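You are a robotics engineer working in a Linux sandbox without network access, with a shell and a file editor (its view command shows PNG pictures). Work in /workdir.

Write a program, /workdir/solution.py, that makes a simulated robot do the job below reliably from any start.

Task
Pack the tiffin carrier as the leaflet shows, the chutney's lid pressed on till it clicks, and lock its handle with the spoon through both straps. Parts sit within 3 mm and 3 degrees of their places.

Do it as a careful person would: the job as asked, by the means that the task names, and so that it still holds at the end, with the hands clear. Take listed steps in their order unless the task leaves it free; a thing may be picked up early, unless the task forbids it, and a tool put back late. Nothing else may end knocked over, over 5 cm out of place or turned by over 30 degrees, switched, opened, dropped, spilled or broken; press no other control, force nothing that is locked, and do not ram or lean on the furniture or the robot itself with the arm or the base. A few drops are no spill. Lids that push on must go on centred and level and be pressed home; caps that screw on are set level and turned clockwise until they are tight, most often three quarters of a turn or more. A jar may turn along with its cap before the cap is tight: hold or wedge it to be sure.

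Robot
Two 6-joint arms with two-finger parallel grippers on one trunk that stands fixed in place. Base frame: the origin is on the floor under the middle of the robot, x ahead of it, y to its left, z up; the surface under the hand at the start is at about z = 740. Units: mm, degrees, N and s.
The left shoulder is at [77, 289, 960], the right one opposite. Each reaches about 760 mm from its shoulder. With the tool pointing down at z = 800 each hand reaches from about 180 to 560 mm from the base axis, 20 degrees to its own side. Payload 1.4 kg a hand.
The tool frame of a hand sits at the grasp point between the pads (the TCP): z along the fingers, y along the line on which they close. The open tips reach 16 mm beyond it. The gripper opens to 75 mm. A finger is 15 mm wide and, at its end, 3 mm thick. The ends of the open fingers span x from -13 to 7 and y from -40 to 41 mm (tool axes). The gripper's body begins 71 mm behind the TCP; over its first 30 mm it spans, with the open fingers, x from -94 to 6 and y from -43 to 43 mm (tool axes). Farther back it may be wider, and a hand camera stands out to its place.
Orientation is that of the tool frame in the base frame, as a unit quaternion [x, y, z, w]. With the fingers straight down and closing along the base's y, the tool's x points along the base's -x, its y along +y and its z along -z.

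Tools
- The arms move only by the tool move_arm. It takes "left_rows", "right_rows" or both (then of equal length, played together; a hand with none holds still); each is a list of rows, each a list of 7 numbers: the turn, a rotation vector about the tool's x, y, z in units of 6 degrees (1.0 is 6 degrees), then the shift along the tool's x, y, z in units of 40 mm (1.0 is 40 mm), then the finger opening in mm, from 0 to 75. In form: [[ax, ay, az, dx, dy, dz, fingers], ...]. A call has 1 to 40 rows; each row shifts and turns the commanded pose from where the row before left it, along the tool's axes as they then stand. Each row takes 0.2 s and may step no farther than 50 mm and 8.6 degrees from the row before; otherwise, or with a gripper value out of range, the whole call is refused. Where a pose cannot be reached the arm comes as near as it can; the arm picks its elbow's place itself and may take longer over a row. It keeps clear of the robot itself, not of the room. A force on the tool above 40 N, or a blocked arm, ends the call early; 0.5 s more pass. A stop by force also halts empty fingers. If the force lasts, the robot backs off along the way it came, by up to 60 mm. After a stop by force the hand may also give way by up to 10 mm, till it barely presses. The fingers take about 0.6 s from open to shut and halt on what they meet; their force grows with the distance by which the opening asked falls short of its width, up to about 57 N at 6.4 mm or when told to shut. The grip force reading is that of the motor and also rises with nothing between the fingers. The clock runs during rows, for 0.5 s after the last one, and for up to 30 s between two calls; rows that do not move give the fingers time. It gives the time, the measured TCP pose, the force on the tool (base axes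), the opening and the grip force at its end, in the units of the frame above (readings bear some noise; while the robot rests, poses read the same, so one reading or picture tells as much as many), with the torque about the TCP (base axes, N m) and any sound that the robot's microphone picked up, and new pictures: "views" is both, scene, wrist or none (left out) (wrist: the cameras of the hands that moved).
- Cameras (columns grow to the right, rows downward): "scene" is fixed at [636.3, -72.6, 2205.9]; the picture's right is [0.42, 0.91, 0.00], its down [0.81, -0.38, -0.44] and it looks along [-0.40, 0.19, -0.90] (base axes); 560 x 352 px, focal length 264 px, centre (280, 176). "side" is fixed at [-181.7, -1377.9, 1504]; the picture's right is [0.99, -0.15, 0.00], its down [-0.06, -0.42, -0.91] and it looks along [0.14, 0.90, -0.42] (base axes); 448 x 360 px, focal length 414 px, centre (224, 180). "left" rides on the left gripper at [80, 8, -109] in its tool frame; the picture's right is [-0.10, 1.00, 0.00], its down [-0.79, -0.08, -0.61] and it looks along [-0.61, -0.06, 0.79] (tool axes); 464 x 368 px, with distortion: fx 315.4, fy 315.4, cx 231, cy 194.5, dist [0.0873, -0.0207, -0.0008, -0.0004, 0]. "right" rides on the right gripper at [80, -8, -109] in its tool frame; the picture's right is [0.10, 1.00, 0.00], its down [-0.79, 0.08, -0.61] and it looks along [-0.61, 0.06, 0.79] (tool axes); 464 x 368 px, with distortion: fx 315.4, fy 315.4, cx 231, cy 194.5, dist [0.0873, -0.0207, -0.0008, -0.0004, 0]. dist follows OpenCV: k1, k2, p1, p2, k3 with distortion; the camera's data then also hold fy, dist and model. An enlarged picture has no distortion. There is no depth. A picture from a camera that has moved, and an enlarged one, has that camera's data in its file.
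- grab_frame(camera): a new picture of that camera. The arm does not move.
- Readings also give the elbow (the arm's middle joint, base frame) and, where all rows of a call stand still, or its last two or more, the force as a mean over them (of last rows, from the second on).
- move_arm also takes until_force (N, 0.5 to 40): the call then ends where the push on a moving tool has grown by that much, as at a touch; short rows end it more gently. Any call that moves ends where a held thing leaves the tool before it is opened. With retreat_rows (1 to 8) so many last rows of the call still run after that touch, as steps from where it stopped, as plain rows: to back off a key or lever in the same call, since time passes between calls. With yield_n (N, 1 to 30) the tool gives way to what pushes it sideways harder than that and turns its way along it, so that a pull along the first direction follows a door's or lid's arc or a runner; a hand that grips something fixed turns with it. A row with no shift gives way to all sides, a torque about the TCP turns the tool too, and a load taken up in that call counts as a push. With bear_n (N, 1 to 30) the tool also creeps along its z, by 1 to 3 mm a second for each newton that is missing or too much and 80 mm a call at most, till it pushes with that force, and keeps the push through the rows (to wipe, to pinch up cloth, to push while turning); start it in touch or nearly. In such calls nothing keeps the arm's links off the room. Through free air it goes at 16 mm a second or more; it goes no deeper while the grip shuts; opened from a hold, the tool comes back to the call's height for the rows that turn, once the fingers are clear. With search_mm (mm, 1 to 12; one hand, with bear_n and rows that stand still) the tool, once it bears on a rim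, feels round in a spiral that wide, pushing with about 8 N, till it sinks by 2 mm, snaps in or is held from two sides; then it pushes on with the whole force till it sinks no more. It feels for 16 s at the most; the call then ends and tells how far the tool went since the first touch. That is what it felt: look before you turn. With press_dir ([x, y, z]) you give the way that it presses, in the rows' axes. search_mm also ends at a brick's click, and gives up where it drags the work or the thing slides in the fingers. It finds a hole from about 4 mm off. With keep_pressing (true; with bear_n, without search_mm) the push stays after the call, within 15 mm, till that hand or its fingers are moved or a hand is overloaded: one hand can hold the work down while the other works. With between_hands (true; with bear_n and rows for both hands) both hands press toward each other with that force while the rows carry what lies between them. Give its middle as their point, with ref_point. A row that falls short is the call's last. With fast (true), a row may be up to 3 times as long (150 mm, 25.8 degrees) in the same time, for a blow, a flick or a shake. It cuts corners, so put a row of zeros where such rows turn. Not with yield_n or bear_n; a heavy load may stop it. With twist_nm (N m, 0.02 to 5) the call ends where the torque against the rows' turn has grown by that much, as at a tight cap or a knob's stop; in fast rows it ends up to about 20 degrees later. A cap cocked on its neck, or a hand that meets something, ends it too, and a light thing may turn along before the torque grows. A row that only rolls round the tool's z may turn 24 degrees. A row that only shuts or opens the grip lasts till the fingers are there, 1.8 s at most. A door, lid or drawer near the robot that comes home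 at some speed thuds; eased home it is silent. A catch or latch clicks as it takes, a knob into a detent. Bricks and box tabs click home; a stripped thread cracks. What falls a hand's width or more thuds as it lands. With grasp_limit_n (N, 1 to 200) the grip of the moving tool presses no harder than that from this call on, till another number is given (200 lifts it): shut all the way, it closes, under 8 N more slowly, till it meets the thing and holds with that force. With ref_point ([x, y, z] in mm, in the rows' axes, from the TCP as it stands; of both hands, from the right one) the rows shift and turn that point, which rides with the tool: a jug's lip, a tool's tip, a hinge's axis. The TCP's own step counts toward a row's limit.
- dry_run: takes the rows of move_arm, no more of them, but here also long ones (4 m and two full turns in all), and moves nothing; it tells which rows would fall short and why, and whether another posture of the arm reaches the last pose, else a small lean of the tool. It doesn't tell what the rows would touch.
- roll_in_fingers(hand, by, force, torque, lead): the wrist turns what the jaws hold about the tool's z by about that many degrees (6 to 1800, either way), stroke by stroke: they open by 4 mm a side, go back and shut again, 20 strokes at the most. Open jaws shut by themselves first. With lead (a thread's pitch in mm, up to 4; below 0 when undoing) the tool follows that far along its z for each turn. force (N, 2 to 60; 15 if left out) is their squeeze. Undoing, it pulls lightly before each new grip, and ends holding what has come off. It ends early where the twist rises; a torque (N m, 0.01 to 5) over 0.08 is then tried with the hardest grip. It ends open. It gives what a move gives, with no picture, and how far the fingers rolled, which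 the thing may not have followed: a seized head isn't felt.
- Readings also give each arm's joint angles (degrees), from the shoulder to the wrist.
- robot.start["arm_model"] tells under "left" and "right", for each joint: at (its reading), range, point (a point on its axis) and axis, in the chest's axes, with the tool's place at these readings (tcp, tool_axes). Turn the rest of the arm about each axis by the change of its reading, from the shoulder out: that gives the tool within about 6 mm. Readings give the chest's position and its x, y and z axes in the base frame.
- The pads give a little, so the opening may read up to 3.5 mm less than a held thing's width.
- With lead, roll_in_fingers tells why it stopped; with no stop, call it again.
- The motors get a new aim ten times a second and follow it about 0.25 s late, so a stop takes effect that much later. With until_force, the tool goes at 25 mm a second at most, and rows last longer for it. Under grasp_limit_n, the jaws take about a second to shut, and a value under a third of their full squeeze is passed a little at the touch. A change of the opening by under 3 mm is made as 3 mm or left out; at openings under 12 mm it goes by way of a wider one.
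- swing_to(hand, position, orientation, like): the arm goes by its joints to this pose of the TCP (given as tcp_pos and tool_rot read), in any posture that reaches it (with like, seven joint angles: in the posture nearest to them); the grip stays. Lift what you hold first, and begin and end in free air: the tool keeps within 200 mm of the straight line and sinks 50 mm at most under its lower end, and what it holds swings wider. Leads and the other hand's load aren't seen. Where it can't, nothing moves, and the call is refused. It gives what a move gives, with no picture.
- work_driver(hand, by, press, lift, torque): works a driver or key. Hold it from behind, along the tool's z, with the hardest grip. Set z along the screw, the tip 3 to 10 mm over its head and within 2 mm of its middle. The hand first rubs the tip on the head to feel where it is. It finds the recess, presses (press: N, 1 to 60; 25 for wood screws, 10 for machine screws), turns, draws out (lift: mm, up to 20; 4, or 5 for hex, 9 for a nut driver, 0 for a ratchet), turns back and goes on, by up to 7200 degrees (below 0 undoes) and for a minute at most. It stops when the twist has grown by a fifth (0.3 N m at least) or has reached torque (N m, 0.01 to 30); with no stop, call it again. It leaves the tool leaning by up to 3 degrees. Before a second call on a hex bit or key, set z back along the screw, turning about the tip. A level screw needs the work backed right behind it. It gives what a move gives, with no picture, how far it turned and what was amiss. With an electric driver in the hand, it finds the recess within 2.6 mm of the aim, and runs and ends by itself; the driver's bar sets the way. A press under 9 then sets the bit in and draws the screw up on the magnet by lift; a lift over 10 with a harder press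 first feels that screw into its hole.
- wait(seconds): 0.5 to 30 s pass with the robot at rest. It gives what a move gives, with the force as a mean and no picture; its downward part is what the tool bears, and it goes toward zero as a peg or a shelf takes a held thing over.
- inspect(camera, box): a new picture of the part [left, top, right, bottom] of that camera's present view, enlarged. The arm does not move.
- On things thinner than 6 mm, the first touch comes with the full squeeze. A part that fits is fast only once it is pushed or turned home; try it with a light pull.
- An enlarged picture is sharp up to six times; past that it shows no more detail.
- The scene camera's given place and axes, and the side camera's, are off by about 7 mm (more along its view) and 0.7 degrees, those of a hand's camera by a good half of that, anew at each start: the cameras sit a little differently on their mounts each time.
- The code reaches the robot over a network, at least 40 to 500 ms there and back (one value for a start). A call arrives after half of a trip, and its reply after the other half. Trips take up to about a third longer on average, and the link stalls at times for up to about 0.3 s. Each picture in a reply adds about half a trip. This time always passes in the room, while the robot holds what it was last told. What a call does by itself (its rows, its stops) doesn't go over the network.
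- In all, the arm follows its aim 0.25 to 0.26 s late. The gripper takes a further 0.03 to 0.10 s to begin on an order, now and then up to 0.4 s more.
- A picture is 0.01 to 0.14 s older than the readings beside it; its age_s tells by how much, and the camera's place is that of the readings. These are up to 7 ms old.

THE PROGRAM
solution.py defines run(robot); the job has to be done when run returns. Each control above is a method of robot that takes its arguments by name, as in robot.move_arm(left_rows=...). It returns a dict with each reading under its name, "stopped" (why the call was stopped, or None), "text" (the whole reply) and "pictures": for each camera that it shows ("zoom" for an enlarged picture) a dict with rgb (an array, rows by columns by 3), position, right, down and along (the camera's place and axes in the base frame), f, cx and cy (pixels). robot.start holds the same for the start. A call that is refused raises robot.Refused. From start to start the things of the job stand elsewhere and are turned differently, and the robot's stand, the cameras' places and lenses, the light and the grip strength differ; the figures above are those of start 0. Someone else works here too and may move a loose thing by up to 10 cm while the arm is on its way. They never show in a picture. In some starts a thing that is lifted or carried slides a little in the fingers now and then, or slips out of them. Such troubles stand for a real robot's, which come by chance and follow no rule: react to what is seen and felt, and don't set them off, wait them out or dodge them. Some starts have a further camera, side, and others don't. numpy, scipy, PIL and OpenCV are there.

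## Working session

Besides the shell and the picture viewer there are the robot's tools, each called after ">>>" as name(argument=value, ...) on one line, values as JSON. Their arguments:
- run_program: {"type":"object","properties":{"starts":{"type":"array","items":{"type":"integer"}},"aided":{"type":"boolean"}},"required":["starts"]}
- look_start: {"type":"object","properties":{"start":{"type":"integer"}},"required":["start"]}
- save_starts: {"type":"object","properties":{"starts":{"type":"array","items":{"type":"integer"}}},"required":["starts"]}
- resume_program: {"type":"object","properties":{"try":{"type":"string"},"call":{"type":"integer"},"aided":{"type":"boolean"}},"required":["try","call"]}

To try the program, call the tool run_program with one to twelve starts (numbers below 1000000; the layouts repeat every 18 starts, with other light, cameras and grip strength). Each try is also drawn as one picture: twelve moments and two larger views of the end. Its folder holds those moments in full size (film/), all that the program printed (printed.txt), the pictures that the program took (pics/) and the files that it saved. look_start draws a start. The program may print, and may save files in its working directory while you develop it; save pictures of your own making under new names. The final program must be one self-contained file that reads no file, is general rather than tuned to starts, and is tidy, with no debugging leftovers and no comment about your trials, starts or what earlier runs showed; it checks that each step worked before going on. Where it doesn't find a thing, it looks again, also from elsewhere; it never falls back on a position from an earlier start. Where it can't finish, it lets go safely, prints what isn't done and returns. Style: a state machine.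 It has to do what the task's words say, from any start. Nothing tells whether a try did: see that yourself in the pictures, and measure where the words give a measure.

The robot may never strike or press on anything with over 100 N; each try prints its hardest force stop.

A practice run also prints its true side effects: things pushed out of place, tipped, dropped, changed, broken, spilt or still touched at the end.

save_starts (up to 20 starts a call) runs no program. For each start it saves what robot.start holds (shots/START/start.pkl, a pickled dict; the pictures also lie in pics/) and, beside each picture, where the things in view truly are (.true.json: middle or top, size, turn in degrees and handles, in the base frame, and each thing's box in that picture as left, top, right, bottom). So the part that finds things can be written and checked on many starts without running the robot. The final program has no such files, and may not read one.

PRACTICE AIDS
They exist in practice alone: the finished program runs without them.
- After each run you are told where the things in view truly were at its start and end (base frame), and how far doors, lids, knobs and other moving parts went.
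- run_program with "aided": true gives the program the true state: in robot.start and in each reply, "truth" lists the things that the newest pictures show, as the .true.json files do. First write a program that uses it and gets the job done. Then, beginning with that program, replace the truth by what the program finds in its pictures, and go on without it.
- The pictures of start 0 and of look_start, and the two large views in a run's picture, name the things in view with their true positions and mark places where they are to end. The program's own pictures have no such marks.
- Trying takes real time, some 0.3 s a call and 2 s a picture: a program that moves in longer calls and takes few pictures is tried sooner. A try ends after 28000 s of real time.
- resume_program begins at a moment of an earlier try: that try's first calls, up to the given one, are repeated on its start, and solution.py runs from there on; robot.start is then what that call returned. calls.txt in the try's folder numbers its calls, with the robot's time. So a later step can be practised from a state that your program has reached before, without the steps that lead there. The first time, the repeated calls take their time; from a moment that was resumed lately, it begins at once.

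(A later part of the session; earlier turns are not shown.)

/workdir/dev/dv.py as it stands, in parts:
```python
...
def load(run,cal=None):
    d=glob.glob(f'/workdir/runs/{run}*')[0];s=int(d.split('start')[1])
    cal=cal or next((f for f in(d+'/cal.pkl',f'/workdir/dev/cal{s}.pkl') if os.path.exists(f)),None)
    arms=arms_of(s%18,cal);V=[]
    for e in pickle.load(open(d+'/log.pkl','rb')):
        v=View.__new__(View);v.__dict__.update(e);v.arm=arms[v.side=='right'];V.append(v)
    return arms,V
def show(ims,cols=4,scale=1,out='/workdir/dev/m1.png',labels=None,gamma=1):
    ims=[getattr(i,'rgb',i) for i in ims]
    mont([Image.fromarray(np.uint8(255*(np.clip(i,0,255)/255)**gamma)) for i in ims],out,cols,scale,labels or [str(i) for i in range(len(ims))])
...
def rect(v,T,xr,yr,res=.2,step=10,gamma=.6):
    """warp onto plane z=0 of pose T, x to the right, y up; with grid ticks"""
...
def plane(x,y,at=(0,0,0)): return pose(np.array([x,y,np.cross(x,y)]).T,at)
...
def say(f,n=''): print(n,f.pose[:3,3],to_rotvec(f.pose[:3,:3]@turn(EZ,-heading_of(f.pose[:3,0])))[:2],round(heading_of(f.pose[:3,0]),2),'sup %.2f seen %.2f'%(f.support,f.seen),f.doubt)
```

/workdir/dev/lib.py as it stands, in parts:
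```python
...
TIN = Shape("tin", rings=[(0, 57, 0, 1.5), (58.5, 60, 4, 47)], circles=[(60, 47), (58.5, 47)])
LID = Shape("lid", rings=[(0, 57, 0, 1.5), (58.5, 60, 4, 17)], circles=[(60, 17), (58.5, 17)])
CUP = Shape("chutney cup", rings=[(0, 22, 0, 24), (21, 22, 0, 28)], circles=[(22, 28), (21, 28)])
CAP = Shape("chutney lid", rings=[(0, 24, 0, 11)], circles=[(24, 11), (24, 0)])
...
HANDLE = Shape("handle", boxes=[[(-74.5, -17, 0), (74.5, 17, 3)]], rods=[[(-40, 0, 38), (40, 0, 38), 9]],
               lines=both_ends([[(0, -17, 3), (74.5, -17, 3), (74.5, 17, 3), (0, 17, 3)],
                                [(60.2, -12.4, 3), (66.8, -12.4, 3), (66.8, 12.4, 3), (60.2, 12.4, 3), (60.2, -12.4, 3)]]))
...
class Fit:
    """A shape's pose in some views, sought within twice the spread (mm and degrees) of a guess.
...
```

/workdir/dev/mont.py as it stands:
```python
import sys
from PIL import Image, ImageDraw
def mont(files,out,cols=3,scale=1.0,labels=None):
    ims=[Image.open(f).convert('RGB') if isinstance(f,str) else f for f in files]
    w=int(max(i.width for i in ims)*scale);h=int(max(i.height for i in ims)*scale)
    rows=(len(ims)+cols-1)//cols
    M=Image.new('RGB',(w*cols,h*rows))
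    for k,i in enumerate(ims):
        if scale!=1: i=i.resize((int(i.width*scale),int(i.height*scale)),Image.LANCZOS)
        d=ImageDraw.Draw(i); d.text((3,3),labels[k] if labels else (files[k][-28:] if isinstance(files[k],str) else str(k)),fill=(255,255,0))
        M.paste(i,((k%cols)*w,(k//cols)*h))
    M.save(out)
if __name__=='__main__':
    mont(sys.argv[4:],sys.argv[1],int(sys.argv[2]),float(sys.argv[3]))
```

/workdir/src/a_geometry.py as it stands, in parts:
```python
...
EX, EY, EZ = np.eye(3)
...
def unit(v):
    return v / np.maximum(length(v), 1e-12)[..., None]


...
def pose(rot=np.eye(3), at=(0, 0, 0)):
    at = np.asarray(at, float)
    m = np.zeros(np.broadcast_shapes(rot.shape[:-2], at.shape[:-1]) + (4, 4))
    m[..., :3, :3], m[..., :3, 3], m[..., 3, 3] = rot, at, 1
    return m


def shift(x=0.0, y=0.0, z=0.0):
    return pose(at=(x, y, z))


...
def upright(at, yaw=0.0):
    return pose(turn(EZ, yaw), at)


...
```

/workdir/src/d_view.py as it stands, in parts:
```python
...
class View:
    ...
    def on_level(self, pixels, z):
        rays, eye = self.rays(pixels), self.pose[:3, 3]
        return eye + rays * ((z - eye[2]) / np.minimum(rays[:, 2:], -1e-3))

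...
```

```bash
cd /workdir && cat src/e_fit.py src/f_calibrate.py
```

```text
def past_hand(view, margin):
    """Mask of the pixels that the camera's own hand does not cover."""
    mask = np.ones(view.rgb.shape[:2], np.uint8)
    solids = [finger[i:i + 2] for finger in finger_corners(view.width) for i in range(len(FINGER) - 1)]
    for corners in solids + [grid([-94, 9], [-64, 64], [-63, -90])]:
        pixels = view.project(transform(view.hand, corners.reshape(-1, 3)))
        cv2.fillConvexPoly(mask, cv2.convexHull(np.int32(pixels)), 0)
    return cv2.erode(mask, np.ones((2 * margin + 1,) * 2, np.uint8)) > 0


# ----------------------------------------------------------------------------------------------
# Fitting outlines to pictures
# ----------------------------------------------------------------------------------------------

class EdgeProfiles:
    """Edge strength across each visible point of a thing's outline, in some views.

    The unknowns are the thing's shift and its turn about a pivot, in units of their spread."""

    def __init__(self, shape, at, views, spread, pivot, others, reach):
        rows, self.outline = [], []
        for view in views:
            eye = view.pose[:3, 3]
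            points, tangents = shape.outline(transform(inverse(at), eye))
            points, tangents = transform(at, points), tangents @ at[:3, :3].T
            pixels = view.project(points)
            seen = view.shows(pixels, 4) & (sample(view.free, pixels) > 0.99)
            seen[seen] = in_sight([Thing(shape, at), *others], points[seen], eye)
            self.outline.append(len(points))
            points, tangents, pixels = points[seen], tangents[seen], pixels[seen]
            ways = unit(view.project(points + 0.1 * tangents) - pixels)
            normals = ways[:, ::-1] * [1, -1]
            by_shift = np.stack([np.sum((view.project(points + 0.1 * e) - pixels) * normals, 1) * 10
                                 for e in np.eye(3)], 1)
            motion = np.c_[by_shift, np.radians(np.cross(points - pivot, by_shift))] * spread
            rows.append((view, pixels, ways, normals, motion))
        self.motion = np.vstack([row[-1] for row in rows])
        self.half = int(np.clip(reach * length(self.motion).max(initial=0), 0, 110)) + 8
        across, beside = np.arange(-self.half - 1, self.half + 2), np.arange(-3, 4, 1.5)
        strengths = []
        for view, pixels, ways, normals, _ in rows:
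            spots = pixels[:, None] + normals[:, None] * across[:, None]
            colours = np.mean([sample(view.smooth, spots + s * ways[:, None]) for s in beside], axis=0)
            usable = view.shows(spots) & (sample(view.free, spots) > 0.99)
            strengths.append(length(colours[:, 2:] - colours[:, :-2]) * usable[:, 1:-1] / view.grain)
        slope = np.vstack(strengths)
        before, after = np.roll(slope, 1, 1), np.roll(slope, -1, 1)
        self.peaks = np.where((slope > before) & (slope >= after), slope**2 / (slope**2 + 25), 0)
        self.peaks *= (slope > 2.2) * (0.6 + 0.4 * slope / (slope + 15))
        bend = np.minimum(before + after - 2 * slope, -1e-6)
        self.offsets = across[1:-1] + np.clip((before - after) / (2 * bend), -0.5, 0.5)

    def search(self, rng):
        """The unknowns that bring most points near edges, by narrowing down random guesses."""
        guesses, blur = rng.uniform(-2, 2, (2500, 6)), np.inf
        starts = np.arange(len(self.peaks)) * self.peaks.shape[1] + self.half
        for _ in range(9):
            moves = guesses @ self.motion.T
            blur = np.clip(0.16 * np.median(moves.std(0)), 0.8, blur)
            field = ndimage.gaussian_filter1d(ndimage.maximum_filter1d(self.peaks, 2 * int(blur) + 1), blur)
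            scores = field.ravel()[starts + np.clip(np.rint(moves), -self.half, self.half).astype(int)].mean(1)
            best = guesses[np.argsort(-scores * (1 - 0.004 * np.sum(guesses**2, 1)))[:40]]
            parents, first, second = best[rng.integers(0, 40, (3, 700))]
            guesses = np.r_[best, parents + 0.45 * (first - second)]
        return best[0]

    def nearest(self, values, tolerance):
        """For each point its miss of the best edge close by, and that edge's worth."""
        misses = self.offsets - (self.motion @ values)[:, None]
        worth = self.peaks * np.exp(-0.5 * (misses / tolerance) ** 2)
        index = np.arange(len(worth)), worth.argmax(1)
        return misses[index], worth[index]

    def refine(self, values, prior, tolerances):
        for tolerance in tolerances:
            misses, worth = self.nearest(values, tolerance)
            weighted = self.motion.T * worth * min(1, 60 / len(worth))
            self.normal = weighted @ self.motion + np.eye(6)
            values = values + np.linalg.solve(self.normal, weighted @ misses + prior - values)
        return values


class Fit:
    """A shape's pose in some views, sought within twice the spread (mm and degrees) of a guess.

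    support is the share of its visible outline that lies on edges, and doubt is the pose's spread."""

    def __init__(self, shape, guess, views, spread, others=(), pivot=None):
        spread = np.maximum(spread, 1e-3)
        pivot = transform(guess, shape.middle) if pivot is None else pivot
        self.pose, self.support, self.doubt, self.seen = guess, 0.0, spread, 0.0
        total, rng = np.zeros(6), np.random.default_rng(0)
        for reach in (3, 0, 0):
            edges = EdgeProfiles(shape, self.pose, views, spread, pivot, others, reach)
            self.seen = len(edges.peaks) / np.mean(edges.outline)
            if len(edges.peaks) < 12:
                self.support = 0.0
                return
            values = edges.refine(edges.search(rng) if reach else np.zeros(6), -total, (2, 2, 1.5, 1.5, 1.2, 1.2))
            total, twist = total + values, values * spread
            self.pose = nudged(shift(*pivot), twist) @ shift(*-pivot) @ self.pose
            pivot = pivot + twist[:3]
            self.support = np.mean(edges.nearest(values, 1.2)[1] > 0.12)
            self.doubt = spread * np.sqrt(np.diag(np.linalg.inv(edges.normal)))


# ----------------------------------------------------------------------------------------------
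# Calibration: the arms' joint errors from features that many pictures share
# ----------------------------------------------------------------------------------------------

def feature_tracks(views):
    """Lists of (view number, picture coordinates), one list for each feature of the room."""
    sift = cv2.SIFT_create(900, contrastThreshold=0.02, enable_precise_upscale=True)
    spots, codes = [], []
    for view in views:
        grey = cv2.cvtColor(view.rgb, cv2.COLOR_RGB2GRAY)
        keys, code = sift.detectAndCompute(grey, past_hand(view, 7).astype(np.uint8))
        spots.append(view.flatten([k.pt for k in keys]) if keys else np.zeros((0, 2)))
        codes.append(np.sqrt(code / code.sum(1, keepdims=True)) if keys else np.zeros((0, 128)))
    links = []
    for i, j in itertools.combinations(range(len(views)), 2):
        unlike = 1 - codes[i] @ codes[j].T
        if min(unlike.shape) < 12:
            continue
        own, other = np.arange(len(unlike)), unlike.argmin(1)
        best, second = np.partition(unlike, 1, axis=1)[:, :2].T
        own = own[(unlike.argmin(0)[other] == own) & (best < 0.55 * second)]
        if len(own) < 12:
            continue
        _, agree = cv2.findEssentialMat(spots[i][own], spots[j][other[own]], np.eye(3), cv2.RANSAC,
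                                        0.99, 0.8 / views[i].focal, 200)
        if agree is not None and agree.sum() >= 10 and agree.mean() > 0.5:
            links += [(best[a], (i, a), (j, other[a])) for a in own[agree.ravel() > 0]]
    track_of = {}
    for _, a, b in sorted(links):
        first, second = (track_of.setdefault(key, dict([key])) for key in (a, b))
        if not first.keys() & second.keys():
            first.update(second)
            track_of.update((key, first) for key in second.items())
    tracks = {id(track): track for track in track_of.values() if len(track) >= 3}
    return [[(i, spots[i][k]) for i, k in track.items()] for track in tracks.values()]


class Calibration:
    """Bundle adjustment of each arm's joint offsets, base error, flex and camera mount."""

    ARM_SPREAD = np.r_[1, 1, 1, 4, 4, 4, 20, 10, 10, 1, 1, 1, 0.25 * FLEX + 1e-3, [0.3] * 3, [0.4] * 3]
    VIEW_SPREAD = np.array([0.05, 0.02, 0.02, 0.03, 0.04, 0.04])

    def __init__(self, arms, views):
        self.arms, self.views = arms, views
        self.mounts = [arm.mount for arm in arms]
        self.own = [[i for i, view in enumerate(views) if view.arm is arm] for arm in arms]
        self.spread = np.r_[np.tile(self.ARM_SPREAD, len(arms)), np.tile(self.VIEW_SPREAD, len(views))]
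        self.values = np.zeros(len(self.spread))
        self.apply()
        points, seen = [], []
        for track in feature_tracks(views):
            cameras = np.array([views[i].pose for i, _ in track])
            rays = unit(np.array([camera[:3, :3] @ np.r_[flat, 1] for camera, (_, flat) in zip(cameras, track)]))
            point, firmness = nearest_point(cameras[:, :3, 3], rays)
            if firmness > 0.04 and transform(inverse(cameras), point)[:, 2].min() > 80:
                seen += [(i, len(points), *flat) for i, flat in track]
                points.append(point)
        if len(points) < 60:
            raise Setback("the pictures share too few features to calibrate the arms")
        seen = np.array(seen)
        self.points, self.flat = np.array(points), seen[:, 2:]
        self.view_index, self.point_index = seen[:, :2].T.astype(int)

    def arm_poses(self, number, values, slack):
        """Sets an arm's errors. Gives its cameras, and how far its readings are off near the table,
        where they are right on average: that ties the calibration to the robot's base frame."""
        arm, views = self.arms[number], [self.views[i] for i in self.own[number]]
        arm.offsets, arm.base_error, arm.flex = values[:6], values[6:12], FLEX + values[12:18]
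        arm.mount = nudged(np.eye(4), values[18:]) @ self.mounts[number]
        links = arm.link_angles(np.array([v.q for v in views]), np.array([v.play for v in views]) + slack)
        spots = grid([270, 420], arm.sign * np.array([100, 250, 400]), [TABLE_Z + 60])
        off = arm.pose_at(arm.chain.backward(pose(FINGERS_DOWN, spots)))[:, :3, 3] - spots
        return arm.chain.forward(links) @ arm.mount, (off / [8, 8, 2]).ravel()

    def apply(self):
        """Takes on the present values and notes how cameras and base frame move with each."""
        size = len(self.ARM_SPREAD)
        per_arm, per_view = np.split(self.values.copy(), [size * len(self.arms)])
        self.motion = np.zeros((len(self.views), 6, len(self.values)))
        self.normal, self.slope = np.diag(self.spread**-2.0), self.values / self.spread**2
        for number, (values, own) in enumerate(zip(per_arm.reshape(-1, size), self.own)):
            slack, span = per_view.reshape(-1, 6)[own], slice(size * number, size * (number + 1))
            varied = [self.arm_poses(number, values + 1e-3 * e, slack) for e in np.eye(size)]
            cameras, off = self.arm_poses(number, values, slack)
            self.motion[own, :, span] = 1e3 * np.stack([twist_between(cameras, c) for c, _ in varied], -1)
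            tie = 1e3 * np.array([o - off for _, o in varied])
            self.normal[span, span] += tie @ tie.T
            self.slope[span] += tie @ off
            for i, view_slack in zip(own, slack):
                view, first = self.views[i], len(per_arm) + 6 * i
                view.place(view_slack)
                links = view.arm.link_angles(view.q)
                self.motion[i, :, first:first + 6] = view.arm.chain.jacobian(links, view.pose[:3, 3])

    def step(self, tolerance):
        """One robust Gauss-Newton step; returns the misses in pixels before it."""
        vi, pi = self.view_index, self.point_index
        cameras = np.array([view.pose for view in self.views])[vi]
        to_camera, ray = np.swapaxes(cameras[:, :3, :3], 1, 2), self.points[pi] - cameras[:, :3, 3]
        local = np.einsum("nij,nj->ni", to_camera, ray)
        depth, focal = np.maximum(local[:, 2:], 20), self.views[0].focal
        miss = focal * (local[:, :2] / depth - self.flat)
        weight = (local[:, 2] > 20) / (0.5 * tolerance * (1 + (length(miss) / tolerance) ** 2 / 2))
        by_point = to_camera[:, :2] - (local[:, :2] / depth)[:, :, None] * to_camera[:, 2:]
        by_point *= (focal * weight[:, None] / depth)[:, :, None]
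        by_camera = np.concatenate([-by_point, np.radians(by_point @ skew(ray))], 2)

        def summed(index, count, a, b):
            total = np.zeros((count, a.shape[2], b.shape[2]))
            np.add.at(total, index, np.swapaxes(a, 1, 2) @ b)
            return total

        n, m, rest = len(self.views), len(self.points), (miss * weight[:, None])[:, :, None]
        point_inverse = np.linalg.inv(summed(pi, m, by_point, by_point) + 1e-6 * np.eye(3))
        point_slope = summed(pi, m, by_point, rest)
        cross = summed(pi * n + vi, m * n, by_camera, by_point).reshape(m, 6 * n, 3)
        carried = cross @ point_inverse
        normal = -np.tensordot(carried, cross, ([0, 2], [0, 2])).reshape(n, 6, n, 6)
        normal[np.arange(n), :, np.arange(n)] += summed(vi, n, by_camera, by_camera)
        slope = summed(vi, n, by_camera, rest).ravel() - (carried @ point_slope).sum(0).ravel()
        motion = self.motion.reshape(6 * n, -1)
        change = -np.linalg.solve(motion.T @ normal.reshape(6 * n, -1) @ motion + self.normal,
                                  motion.T @ slope + self.slope)
        self.points -= (point_inverse @ (point_slope + ((motion @ change) @ cross)[:, :, None]))[:, :, 0]
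        self.values += change
        self.apply()
        return length(miss)

    def solve(self):
        for tolerance in (60, 40, 30, 20, 10, 10, 5, 5, 3, 2, 1.5, 1, 1, 0.7, 0.7, 0.7):
            misses = self.step(tolerance)
        if np.median(misses) > 0.8:
            raise Setback("the arms' calibration does not fit the pictures")
        return np.median(misses)
```

```bash
cd /workdir && cat dev/util.py dev/wrap.py dev/dv.py dev/build.py dev/t1.py dev/t8.py
```

```text
import pickle, os
PARK=np.array([-25,-10,90,60,90,0.])
LOG=[]
def calibrated(robot,s):
    arms=[Arm(robot,h) for h in('left','right')]
    for a,c in zip(arms,pickle.load(open(f'/workdir/dev/cal{s}.pkl','rb'))): a.offsets,a.base_error,a.flex,a.mount=c
    return arms
def keep(v,tag,**kw):
    LOG.append(dict({k:x for k,x in v.__dict__.items() if k!='arm'},side=v.arm.side,tag=tag,**kw));return v
def save(): pickle.dump(LOG,open('log.pkl','wb'))
def zoom(a,p,r,tag,**kw):
    cam=a.pose@a.mount;l=transform(inverse(cam),np.array(p,float));f=l[:2]/l[2];r2=f@f
    u=315.4*f*(1+.0873*r2-.0207*r2*r2)+[231,194.5];h=max(31,315.4*r/l[2])*np.array([1.26,1])
    return keep(a.look(np.r_[np.maximum(u-h,0),np.minimum(u+h,[464,368])]),tag,**kw)
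def viewq(a,target,eye,zmin=950,n=30000,seed=0):
    rng=np.random.default_rng(seed);target=np.array(target,float)
    E=eye+rng.normal(size=(n,3))*rng.uniform(0,80,(n,1));d=unit(target-E)
    l=unit(np.c_[rng.uniform(-.4,.4,n),rng.uniform(-.42,-.25,n),np.ones(n)])
    def basis(z,x): x=unit(x-z*(x*z).sum(-1,keepdims=True));return np.stack([x,np.cross(z,x),z],-1)
    T=pose(basis(d,rng.normal(size=(n,3)))@basis(l,EX).swapaxes(1,2),E)@inverse(a.mount)
    q=a.chain.backward(T);ok=(a.chain.margin(q)>8)&(transform(T,[[0,0,16],[-94,0,-71],[100,0,-109],[-44,0,-200]])[:,:,2].min(1)>zmin)
    i=np.argmin(np.where(ok,length(E-eye)+.2*np.nan_to_num(np.abs(q-a.q).max(1)),1e9));return a.joints_for(T[i])
def safe_swing(a,q,zmin=940):
    for via in ([],[np.r_[(q[0]+a.q[0])/2,-10,80,50,90,(q[5]+a.q[5])/2]]):
        z=a.chain.forward(joint_path([a.q,*via,q],4))[:,2,3]
        if z.min()>=min(zmin,z[0],z[-1])-1: break
    a.swing(*via,q);a.robot.wait(seconds=.5)
_run=run
def run(robot):
    try: _run(robot)
    finally: save()
import sys,pickle,glob,os,time; sys.path.insert(0,'/workdir/dev')
import lib; from lib import *
from mont import mont
from PIL import Image
np.set_printoptions(suppress=True,linewidth=170,precision=2)
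class Rb: pass
def arms_of(s=0,cal=None):
    r=Rb(); r.start=pickle.load(open(f'/workdir/shots/{s}/start.pkl','rb'))
    arms=[Arm(r,h) for h in('left','right')]
    if cal:
        for a,c in zip(arms,pickle.load(open(cal,'rb'))): a.offsets,a.base_error,a.flex,a.mount=c
    return arms
def load(run,cal=None):
    d=glob.glob(f'/workdir/runs/{run}*')[0];s=int(d.split('start')[1])
    cal=cal or next((f for f in(d+'/cal.pkl',f'/workdir/dev/cal{s}.pkl') if os.path.exists(f)),None)
    arms=arms_of(s%18,cal);V=[]
    for e in pickle.load(open(d+'/log.pkl','rb')):
        v=View.__new__(View);v.__dict__.update(e);v.arm=arms[v.side=='right'];V.append(v)
    return arms,V
def show(ims,cols=4,scale=1,out='/workdir/dev/m1.png',labels=None,gamma=1):
    ims=[getattr(i,'rgb',i) for i in ims]
    mont([Image.fromarray(np.uint8(255*(np.clip(i,0,255)/255)**gamma)) for i in ims],out,cols,scale,labels or [str(i) for i in range(len(ims))])
def draw(v,pts,k=2,col=(255,0,0),im=None,line=False):
    im=cv2.resize(v.rgb,None,fx=k,fy=k,interpolation=cv2.INTER_CUBIC) if im is None else im
    u=np.round(((v.project(np.asarray(pts,float))+.5)*k-.5)*16).astype(np.int32)
    if line: cv2.polylines(im,[u],False,col,1,cv2.LINE_AA,4)
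    else:
        for p in u: cv2.circle(im,tuple(map(int,p)),10,col,-1,cv2.LINE_AA,4)
    return im
def rect(v,T,xr,yr,res=.2,step=10,gamma=.6):
    """warp onto plane z=0 of pose T, x to the right, y up; with grid ticks"""
    xs=np.arange(xr[0],xr[1],res);ys=np.arange(yr[1],yr[0],-res);X,Y=np.meshgrid(xs,ys)
    u=v.project(transform(T,np.c_[X.ravel(),Y.ravel(),0*X.ravel()])).reshape(*X.shape,2).astype(np.float32)
    im=cv2.remap(v.rgb,u,None,cv2.INTER_CUBIC);im=np.uint8(255*(im/255)**gamma);o=im.copy()
    for x in range(int(np.ceil(xr[0]/step))*step,int(xr[1]),step):
        c=int(round((x-xr[0])/res));cv2.line(o,(c,0),(c,9999),(255,0,0),1);cv2.putText(im,str(x),(c+1,im.shape[0]-3),0,.35,(255,255,0));cv2.putText(o,str(x),(c+1,im.shape[0]-3),0,.35,(255,255,0))
    for y in range(int(np.ceil(yr[0]/step))*step,int(yr[1]),step):
        c=int(round((yr[1]-y)/res));cv2.line(o,(0,c),(9999,c),(255,0,0),1);cv2.putText(im,str(y),(0,c-1),0,.35,(255,255,0));cv2.putText(o,str(y),(0,c-1),0,.35,(255,255,0))
    return cv2.addWeighted(im,.75,o,.25,0)
def plane(x,y,at=(0,0,0)): return pose(np.array([x,y,np.cross(x,y)]).T,at)
def overlay(v,shape,T,k=1.5,others=(),im=None,col=(255,0,0)):
    p,_=shape.outline(transform(inverse(T),v.pose[:3,3]));p=transform(T,p)
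    return draw(v,p[in_sight([Thing(shape,T),*others],p,v.pose[:3,3])],k,col,im)
def say(f,n=''): print(n,f.pose[:3,3],to_rotvec(f.pose[:3,:3]@turn(EZ,-heading_of(f.pose[:3,0])))[:2],round(heading_of(f.pose[:3,0]),2),'sup %.2f seen %.2f'%(f.support,f.seen),f.doubt)
import sys,glob
s=''.join(open(f).read() for f in sorted(glob.glob('/workdir/src/*.py')))
open('/workdir/dev/lib.py','w').write(s)
if sys.argv[1:]!=['-']:
    open('/workdir/solution.py','w').write(s.rstrip('\n')+'\n'+''.join('\n\n'+open(f).read() for f in sys.argv[1:]))
import sys,pickle,time; sys.path.insert(0,'dev')
import lib; from lib import *
np.set_printoptions(suppress=True,linewidth=170,precision=2)
class R: pass
def old(run,s,sub=None):
    r=R(); r.start=pickle.load(open(f'shots/{s}/start.pkl','rb'))
    arms={h:Arm(r,h) for h in('left','right')}
    L=pickle.load(open(f'runs/{run}/log.pkl','rb'))['log'];views=[];masks={}
    for h in arms:
        g=np.array([p['rgb'].max(2) for p in L if p['cam']==h]);m=(np.percentile(g,60,axis=0)<65).astype(np.uint8);m[310:]=1
        masks[h]=1-cv2.dilate(m,np.ones((13,13),np.uint8))
    lib.past_hand=lambda v,k:masks[v.arm.side]
    for p in L:
        a=arms[p['cam']];a.read(p['reading'])
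        if p['tag']!='r': a.play=GEAR_PLAY*int(p['tag'][1:])*np.array([1,-1,1,1,1,1])
        views.append(View(a,p)); views[-1].dq=views[-1].q-a.q
    print('dq',np.mean([v.dq for v in views[:90]],0),np.std([v.dq for v in views[:90]],0))
    return list(arms.values()),views
if __name__=='__main__':
  for s in map(int,sys.argv[1:]):
    arms,views=old(f'005_start{s}',s)
    q=np.random.default_rng(0).uniform([-40,-20,40,-60,30,-100],[80,80,120,80,150,100],(100,6));print('ik',[np.median(np.abs(a.chain.backward(a.chain.forward(q))-q).max(1)) for a in arms])
    Calibration.ARM_SPREAD[12:]=[4,4,4,.4,.4,.4];Calibration.ARM_SPREAD[7:12]=.5
    c=Calibration(arms,views);print(s,len(c.points),c.solve())
    sd=np.sqrt(np.diag(np.linalg.inv(c.normal)))
    for i,a in enumerate(arms): print(a.offsets,a.flex,c.values[18*i+12:18*i+18]);print('   sd',sd[18*i:18*i+18])
    sl=c.values[36:].reshape(-1,6);print('slack',sl.std(0),'vs play',[np.round(np.polyfit([v.play[j]/GEAR_PLAY[j] for v in views],sl[:,j],1)[0],3) for j in range(6)])
    pickle.dump([(a.offsets,a.flex,a.mount) for a in arms],open(f'dev/cal{s}.pkl','wb'))
    pickle.dump((sl,[v.q for v in views],[v.play for v in views],[v.arm.chain.weight_torques(v.q) for v in views]),open(f'dev/slack{s}.pkl','wb'))
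import sys,os; sys.path.insert(0,'dev')
from t1 import *
import time
ft=lib.feature_tracks
def workposes(a):
    g=grid([300,400,480],a.sign*np.array([0,150,300]),[780,880]);T=np.concatenate([pose(hand_rotation(h,10.),g) for h in(-60.,0.,60.)]);q=a.chain.backward(T);return q[a.chain.margin(q)>3]
if __name__=='__main__':
  for s in map(int,sys.argv[1:]):
    arms,views=old(f'005_start{s}',s)
    lib.feature_tracks=lambda v:pickle.load(open(f'dev/tracks{s}.pkl','rb'))
    Calibration.ARM_SPREAD[18:21]=4
    c=Calibration(arms,views);print(s,len(c.points),c.solve())
    for i,a in enumerate(arms): print(a.offsets,a.base_error,a.flex,c.values[24*i+18:24*i+24])
    sl=c.values[48:].reshape(-1,6);print('slack',sl.std(0).round(3).tolist(),np.abs(sl).max(0))
    pickle.dump([(a.offsets,a.base_error,a.flex,a.mount) for a in arms],open(f'dev/cal{s}.pkl','wb'))
    Q=[workposes(a) for a in arms];ref=np.concatenate([a.pose_at(q)@a.mount@inverse(a.read_mount) for a,q in zip(arms,Q)])
    lib.feature_tracks=ft
    for n in (12,20,20):
        rng=np.random.default_rng();sub=[views[i+o] for o in(0,90) for i in rng.choice(np.arange(1,90),n,replace=False)]
        for a in arms:a.mount=a.read_mount
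        t=time.time();c=Calibration(arms,sub);m=c.solve()
        T=np.concatenate([a.pose_at(q)@a.mount@inverse(a.read_mount) for a,q in zip(arms,Q)]);e=twist_between(ref,T)
        print(n,len(c.points),round(m,2),'mean',e.mean(0),'std',e.std(0),round(time.time()-t))
```

```bash
cd /workdir && export OMP_NUM_THREADS=1 OPENBLAS_NUM_THREADS=1 && python3 -c "
import sys; sys.path.insert(0,'dev')
from dv import *
arms,V=load('010')
idx=[20,24,31,32,33,46,18,22,34,19,23,36]
show([V[i] for i in idx],4,1,labels=[f'{i} {V[i].tag}' for i in idx],gamma=.7)
"; cat runs/010_start0/printed.txt | head -30; python3 -c "
import json
for t in json.load(open('/workdir/shots/0/pics/000_scene.true.json')): print(t)
" | cut -c1-260
```

```text
time_s
things
```

View /workdir/dev/m1.png

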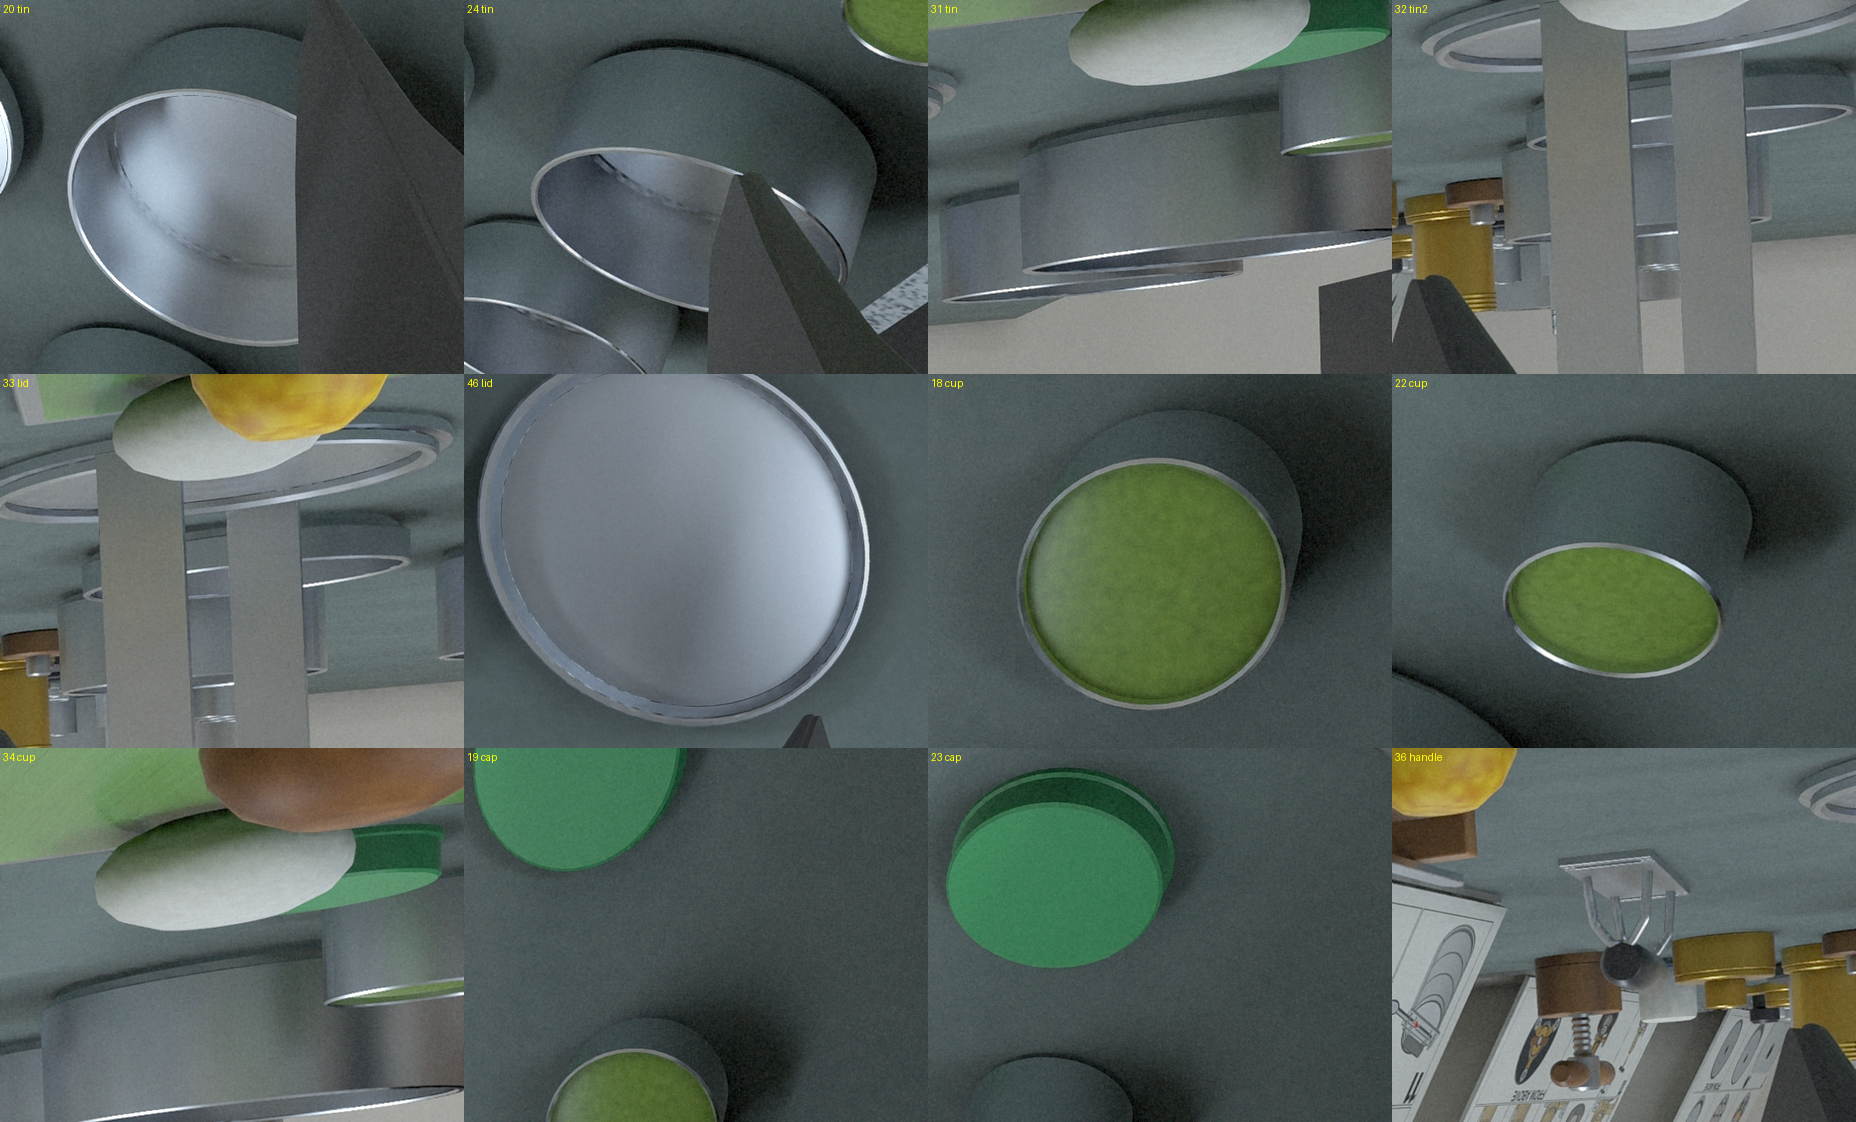

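```bash
cd /workdir && export OMP_NUM_THREADS=1 OPENBLAS_NUM_THREADS=1 && python3 -c "
import json
for t in json.load(open('/workdir/shots/0/pics/000_scene.true.json'))['things']: print(t['name'],t['centre'],t['size'],t.get('yaw'))
" | cut -c1-200; cat > dev/m1.py <<'E'
from dv import *
arms,V=load('010')
print([(i,v.tag,int(v.focal)) for i,v in enumerate(V)])
E
python3 dev/m1.py; cat dev/e5.py
```

```text
carrier frame [400.0, 45.0, 824.0] [130.0, 130.0, 168.0] -77.0
tiffin tin [242.0, 222.0, 763.0] [120.0, 120.0, 47.0] 77.0
tiffin tin [258.0, 403.0, 763.0] [120.0, 120.0, 47.0] 105.0
tiffin tin [424.0, 420.0, 763.0] [120.0, 120.0, 47.0] 96.0
shallow tiffin lid [396.0, 254.0, 748.0] [120.0, 120.0, 17.0] 90.0
fried paddu dumpling [223.0, -103.0, 757.0] [40.0, 38.0, 26.0] -90.0
fried paddu dumpling [301.0, -208.0, 757.0] [40.0, 38.0, 26.0] -8.0
fried paddu dumpling [393.0, -349.0, 753.0] [40.0, 38.0, 26.0] -135.0
fried paddu dumpling [550.0, -273.0, 753.0] [40.0, 38.0, 26.0] 15.0
small idli [297.0, -79.0, 754.0] [46.0, 44.0, 20.0] 14.0
small idli [204.0, -273.0, 754.0] [46.0, 44.0, 20.0] 3.0
small idli [391.0, -93.0, 754.0] [46.0, 44.0, 20.0] -115.0
boondi laddu [376.0, -195.0, 759.0] [34.0, 32.0, 30.0] 169.0
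boondi laddu [503.0, -190.0, 755.0] [34.0, 32.0, 30.0] 53.0
chutney cup [225.0, 79.0, 754.0] [44.0, 44.0, 28.0] 62.0
carrier handle [558.0, 207.0, 763.0] [149.0, 34.0, 47.0] 84.0
[(0, 'full', 315), (1, 'frame', 807), (2, 's1', 1540), (3, 's2', 1894), (4, 'f2', 1943), (5, 'f3', 1861), (6, 'idli', 1753), (7, 'full', 315), (8, 's1', 1599), (9, 's2', 1926), (10, 'full', 315), (11, 's1', 1683), (12, 's2', 1872), (13, 'full', 315), (14, 'spoon', 562), (15, 'full', 315), (16, 'spoon', 612), (17, 'full', 315), (18, 'cup', 1757), (19, 'cap', 1127), (20, 'tin', 1034), (21, 'full', 315), (22, 'cup', 1906), (23, 'cap', 1399), (24, 'tin', 1410), (25, 'full', 315), (26, 'frame', 1403), (27, 's1', 1911), (28, 'f1', 1916), (29, 'f2', 1926), (30, 'f3', 1902), (31, 'tin', 1824), (32, 'tin2', 1913), (33, 'lid', 1918), (34, 'cup', 1971), (35, 'cap', 1984), (36, 'handle', 1888), (37, 'paddu', 1870), (38, 'idli', 1926), (39, 'laddu', 1884), (40, 'spoon', 837), (41, 'full', 315), (42, 'handle', 728), (43, 'full', 315), (44, 'handle', 941), (45, 'full', 315), (46, 'lid', 819), (47, 'full', 315), (48, 's1', 1878), (49, 's2', 1695), (50, 'full', 315), (51, 'frame', 858), (52, 's1', 1918), (53, 's2', 1762), (54, 'f1', 1890), (55, 'f2', 1890), (56, 'f3', 1916)]
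def run(robot):
    L,R=arms=calibrated(robot,0)
    F=upright([400,45,740],-77.)
    things=dict(frame=([400,45,745],75),s1=(transform(F,[63.5,0,152]),22),s2=(transform(F,[-63.5,0,152]),22),f1=(transform(F,[63.5,0,8]),22),f2=(transform(F,[0,-63.5,4]),18),f3=(transform(F,[0,63.5,4]),18),tin=([242,222,763],70),tin2=([424,420,763],70),lid=([396,254,748],65),cup=([225,79,754],32),handle=([558,207,763],70),
       paddu=([550,-273,753],25),idli=([391,-93,754],28),laddu=([503,-190,755],25),spoon=([560,-90,760],110),cap=([235,5,745],45))
    def at(a,target,eye,names,zmin=930):
        safe_swing(a,viewq(a,things[target][0],np.array(eye,float),zmin),930);keep(a.look(),'full')
        for n in names.split():
            try: zoom(a,*things[n],n)
            except robot.Refused: pass
    L.swing(PARK)
    at(R,'frame',[400,-100,1060],'frame s1 s2 f2 f3 idli')
    at(R,'s1',[430,-200,990],'s1 s2')
    at(R,'s1',[280,-120,1020],'s1 s2')
    at(R,'spoon',[500,-120,1050],'spoon paddu laddu')
    at(R,'spoon',[280,-130,1020],'spoon paddu laddu')
    at(R,'cup',[220,-40,1060],'cup cap tin')
    at(R,'cup',[330,-250,1020],'cup cap tin')
    R.swing(R.joints_for(pose(hand_rotation(20.,20.),[380,-560,950])))
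    at(R,'frame',[380,-560,830],'frame s1 f1 f2 f3 tin tin2 lid cup cap handle paddu idli laddu spoon',785)
    at(L,'handle',[480,200,1050],'handle')
    at(L,'handle',[280,220,1020],'handle lid')
    at(L,'lid',[380,280,1060],'lid tin tin2')
    at(L,'s2',[360,290,990],'s1 s2')
    at(L,'frame',[200,60,1060],'frame s1 s2 f1 f2 f3')
    save()
```

```bash
cd /workdir/dev && export OMP_NUM_THREADS=1 OPENBLAS_NUM_THREADS=1 && cat > m1.py <<'E'
from dv import *
arms,V=load('010')
S=[3,3,2,.1,.1,.01]
def vs(*i): return [V[k] for k in i]
def side(v,c,xr,yr,res=.2,step=5):
    d=v.pose[:3,3]-c;d[2]=0;d=unit(d);return rect(v,plane(np.cross(EZ,d),EZ,c),xr,yr,res,step)
tin=Fit(TIN,shift(242,222,739),vs(20,24,31,17,21,50),S);say(tin,'tin')
lid=Fit(LID,shift(396,254,739),vs(46,33,32,45,43,50),S);say(lid,'lid')
cup=Fit(CUP,shift(225,79,739),vs(18,22,34,19),S);say(cup,'cup')
c=V[23].on_level([[128,137]],750)[0];print(c)
cap=Fit(CAP,shift(c[0],c[1],739),vs(19,23,34,17,21),S);say(cap,'cap')
pickle.dump(dict(tin=tin.pose,lid=lid.pose,cup=cup.pose,cap=cap.pose),open('/tmp/P.pkl','wb'))
ims=[side(V[31],tin.pose[:3,3],(30,70),(-8,52),.1),side(V[32],lid.pose[:3,3],(-70,-30),(-18,42),.1),side(V[34],cap.pose[:3,3],(-35,5),(-18,42),.1),side(V[34],cup.pose[:3,3],(-5,35),(-18,42),.1),
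 rect(V[20],tin.pose@shift(z=47),(30,70),(-30,30),.1,5),rect(V[46],lid.pose@shift(z=17),(30,70),(-30,30),.1,5),rect(V[23],cap.pose@shift(z=11),(-5,35),(-30,30),.1,5),rect(V[18],cup.pose@shift(z=28),(-5,35),(-30,30),.1,5)]
show(ims,4)
E
python3 m1.py
```

```text
tin [240.01 221.41 740.57] [-0.    0.09] 0.0 sup 0.97 seen 3.16 [0.16 0.24 0.11 0.07 0.08 0.01]
lid [395.46 256.6  739.74] [0.02 0.04] 0.0 sup 0.75 seen 3.82 [0.13 0.18 0.11 0.08 0.08 0.01]
cup [225.15  79.43 739.16] [-0.06 -0.01] 0.0 sup 0.90 seen 3.06 [0.06 0.08 0.09 0.09 0.1  0.01]
[263.73  -0.09 750.  ]
cap [264.17   1.8  738.97] [-0.03  0.  ] 0.0 sup 0.83 seen 2.84 [0.09 0.14 0.15 0.1  0.1  0.01]
```

View /workdir/dev/m1.png

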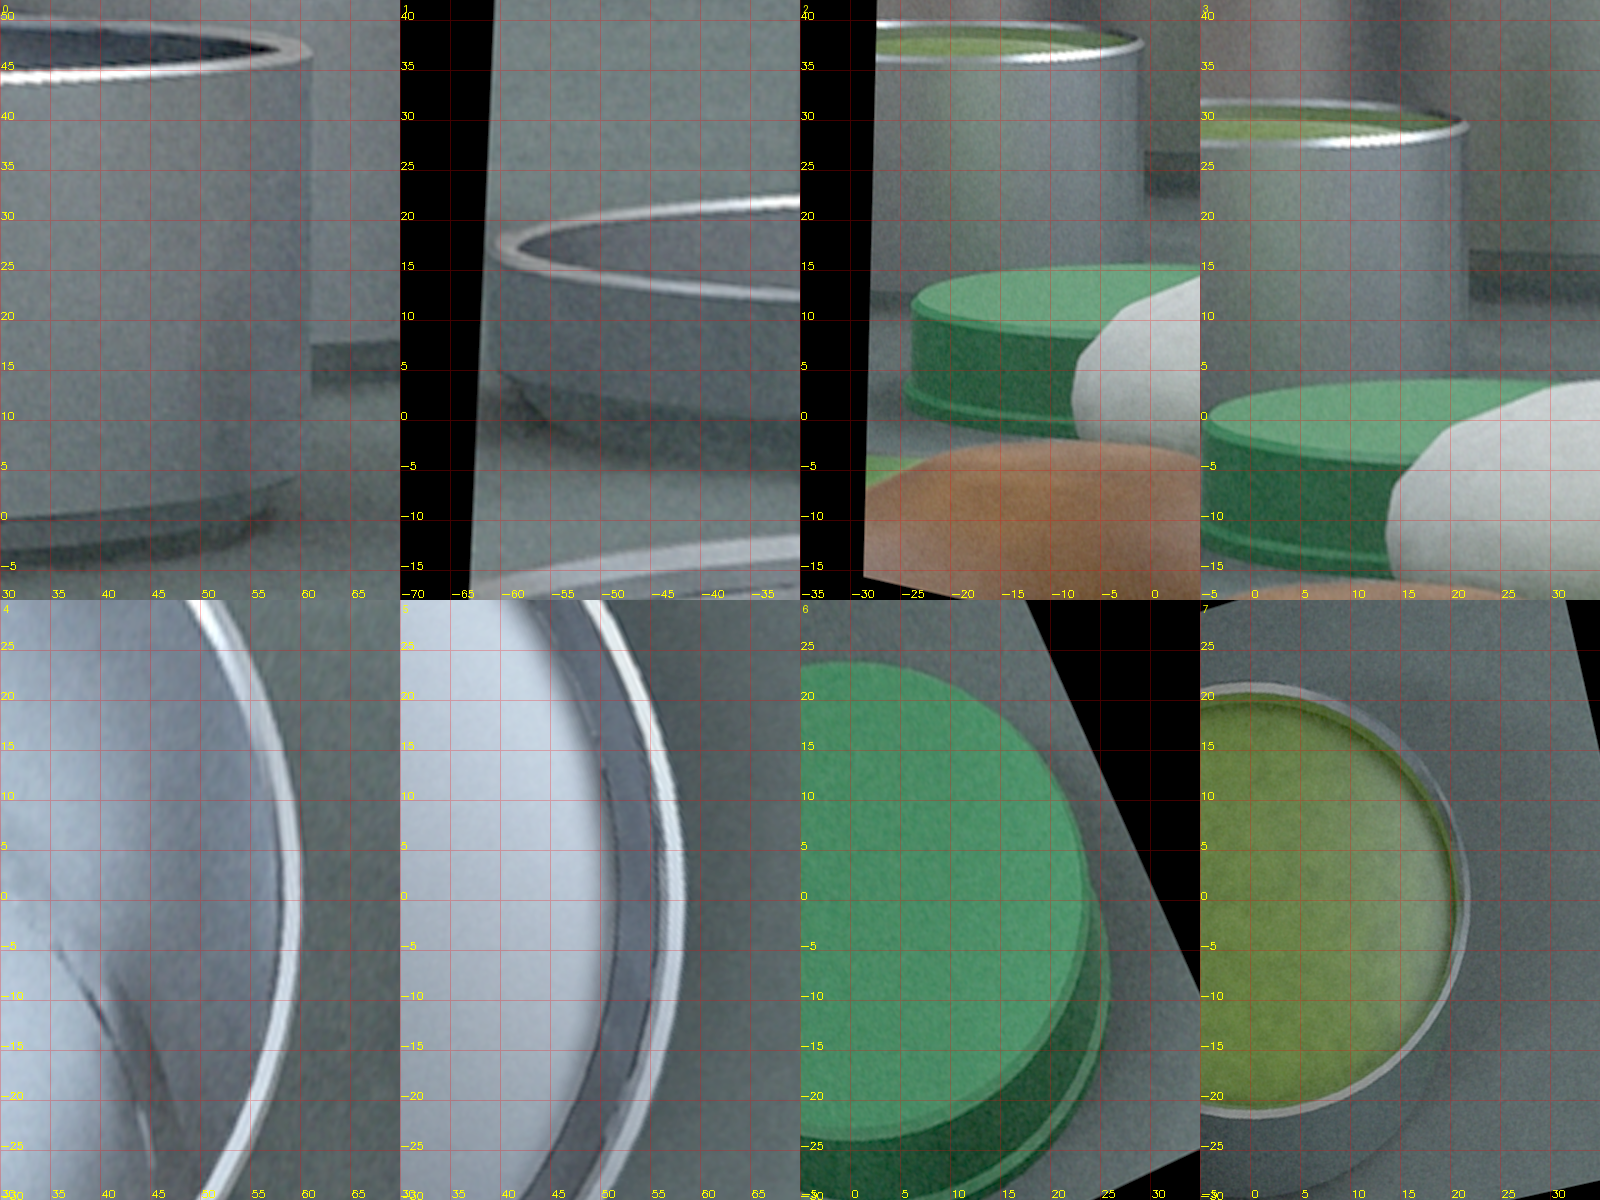

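```bash
cd /workdir/dev && export OMP_NUM_THREADS=1 OPENBLAS_NUM_THREADS=1 && cat > m1.py <<'E'
from dv import *
arms,V=load('010')
def vs(*i): return [V[k] for k in i]
h=Fit(HANDLE,upright([558,207,739],84.),vs(42,44,36,41,43),[3,3,2,.1,.1,2]);say(h,'handle');H=h.pose
ims=[rect(V[42],H@shift(z=3),(-80,80),(-25,45),.2,5),rect(V[44],H@shift(z=3),(-80,80),(-35,35),.2,5),
 rect(V[36],H@plane(-EY,EZ,(-38,0,0)),(-30,30),(-10,60),.2,5),rect(V[44],H@plane(EX,EZ,(0,0,0)),(-80,80),(-15,55),.2,5),V[14].rgb,V[16].rgb,V[40].rgb,V[13].rgb]
ims=[np.pad(i,((0,368-i.shape[0]),(0,800-i.shape[1]),(0,0))) for i in ims]
show(ims,2)
E
python3 m1.py
```

```text
handle [556.7  209.28 739.14] [0.01 0.02] 83.95 sup 0.96 seen 4.44 [0.15 0.15 0.16 0.09 0.1  0.16]Traceback (most recent call last):
  File "/workdir/dev/m1.py", line 7, in <module>
    ims=[np.pad(i,((0,368-i.shape[0]),(0,800-i.shape[1]),(0,0))) for i in ims]
         ~~~~~~^^^^^^^^^^^^^^^^^^^^^^^^^^^^^^^^^^^^^^^^^^^^^^^^^
    pad_width = _as_pairs(pad_width, array.ndim, as_index=True)
    raise ValueError("index can't contain negative values")
ValueError: index can't contain negative values
```

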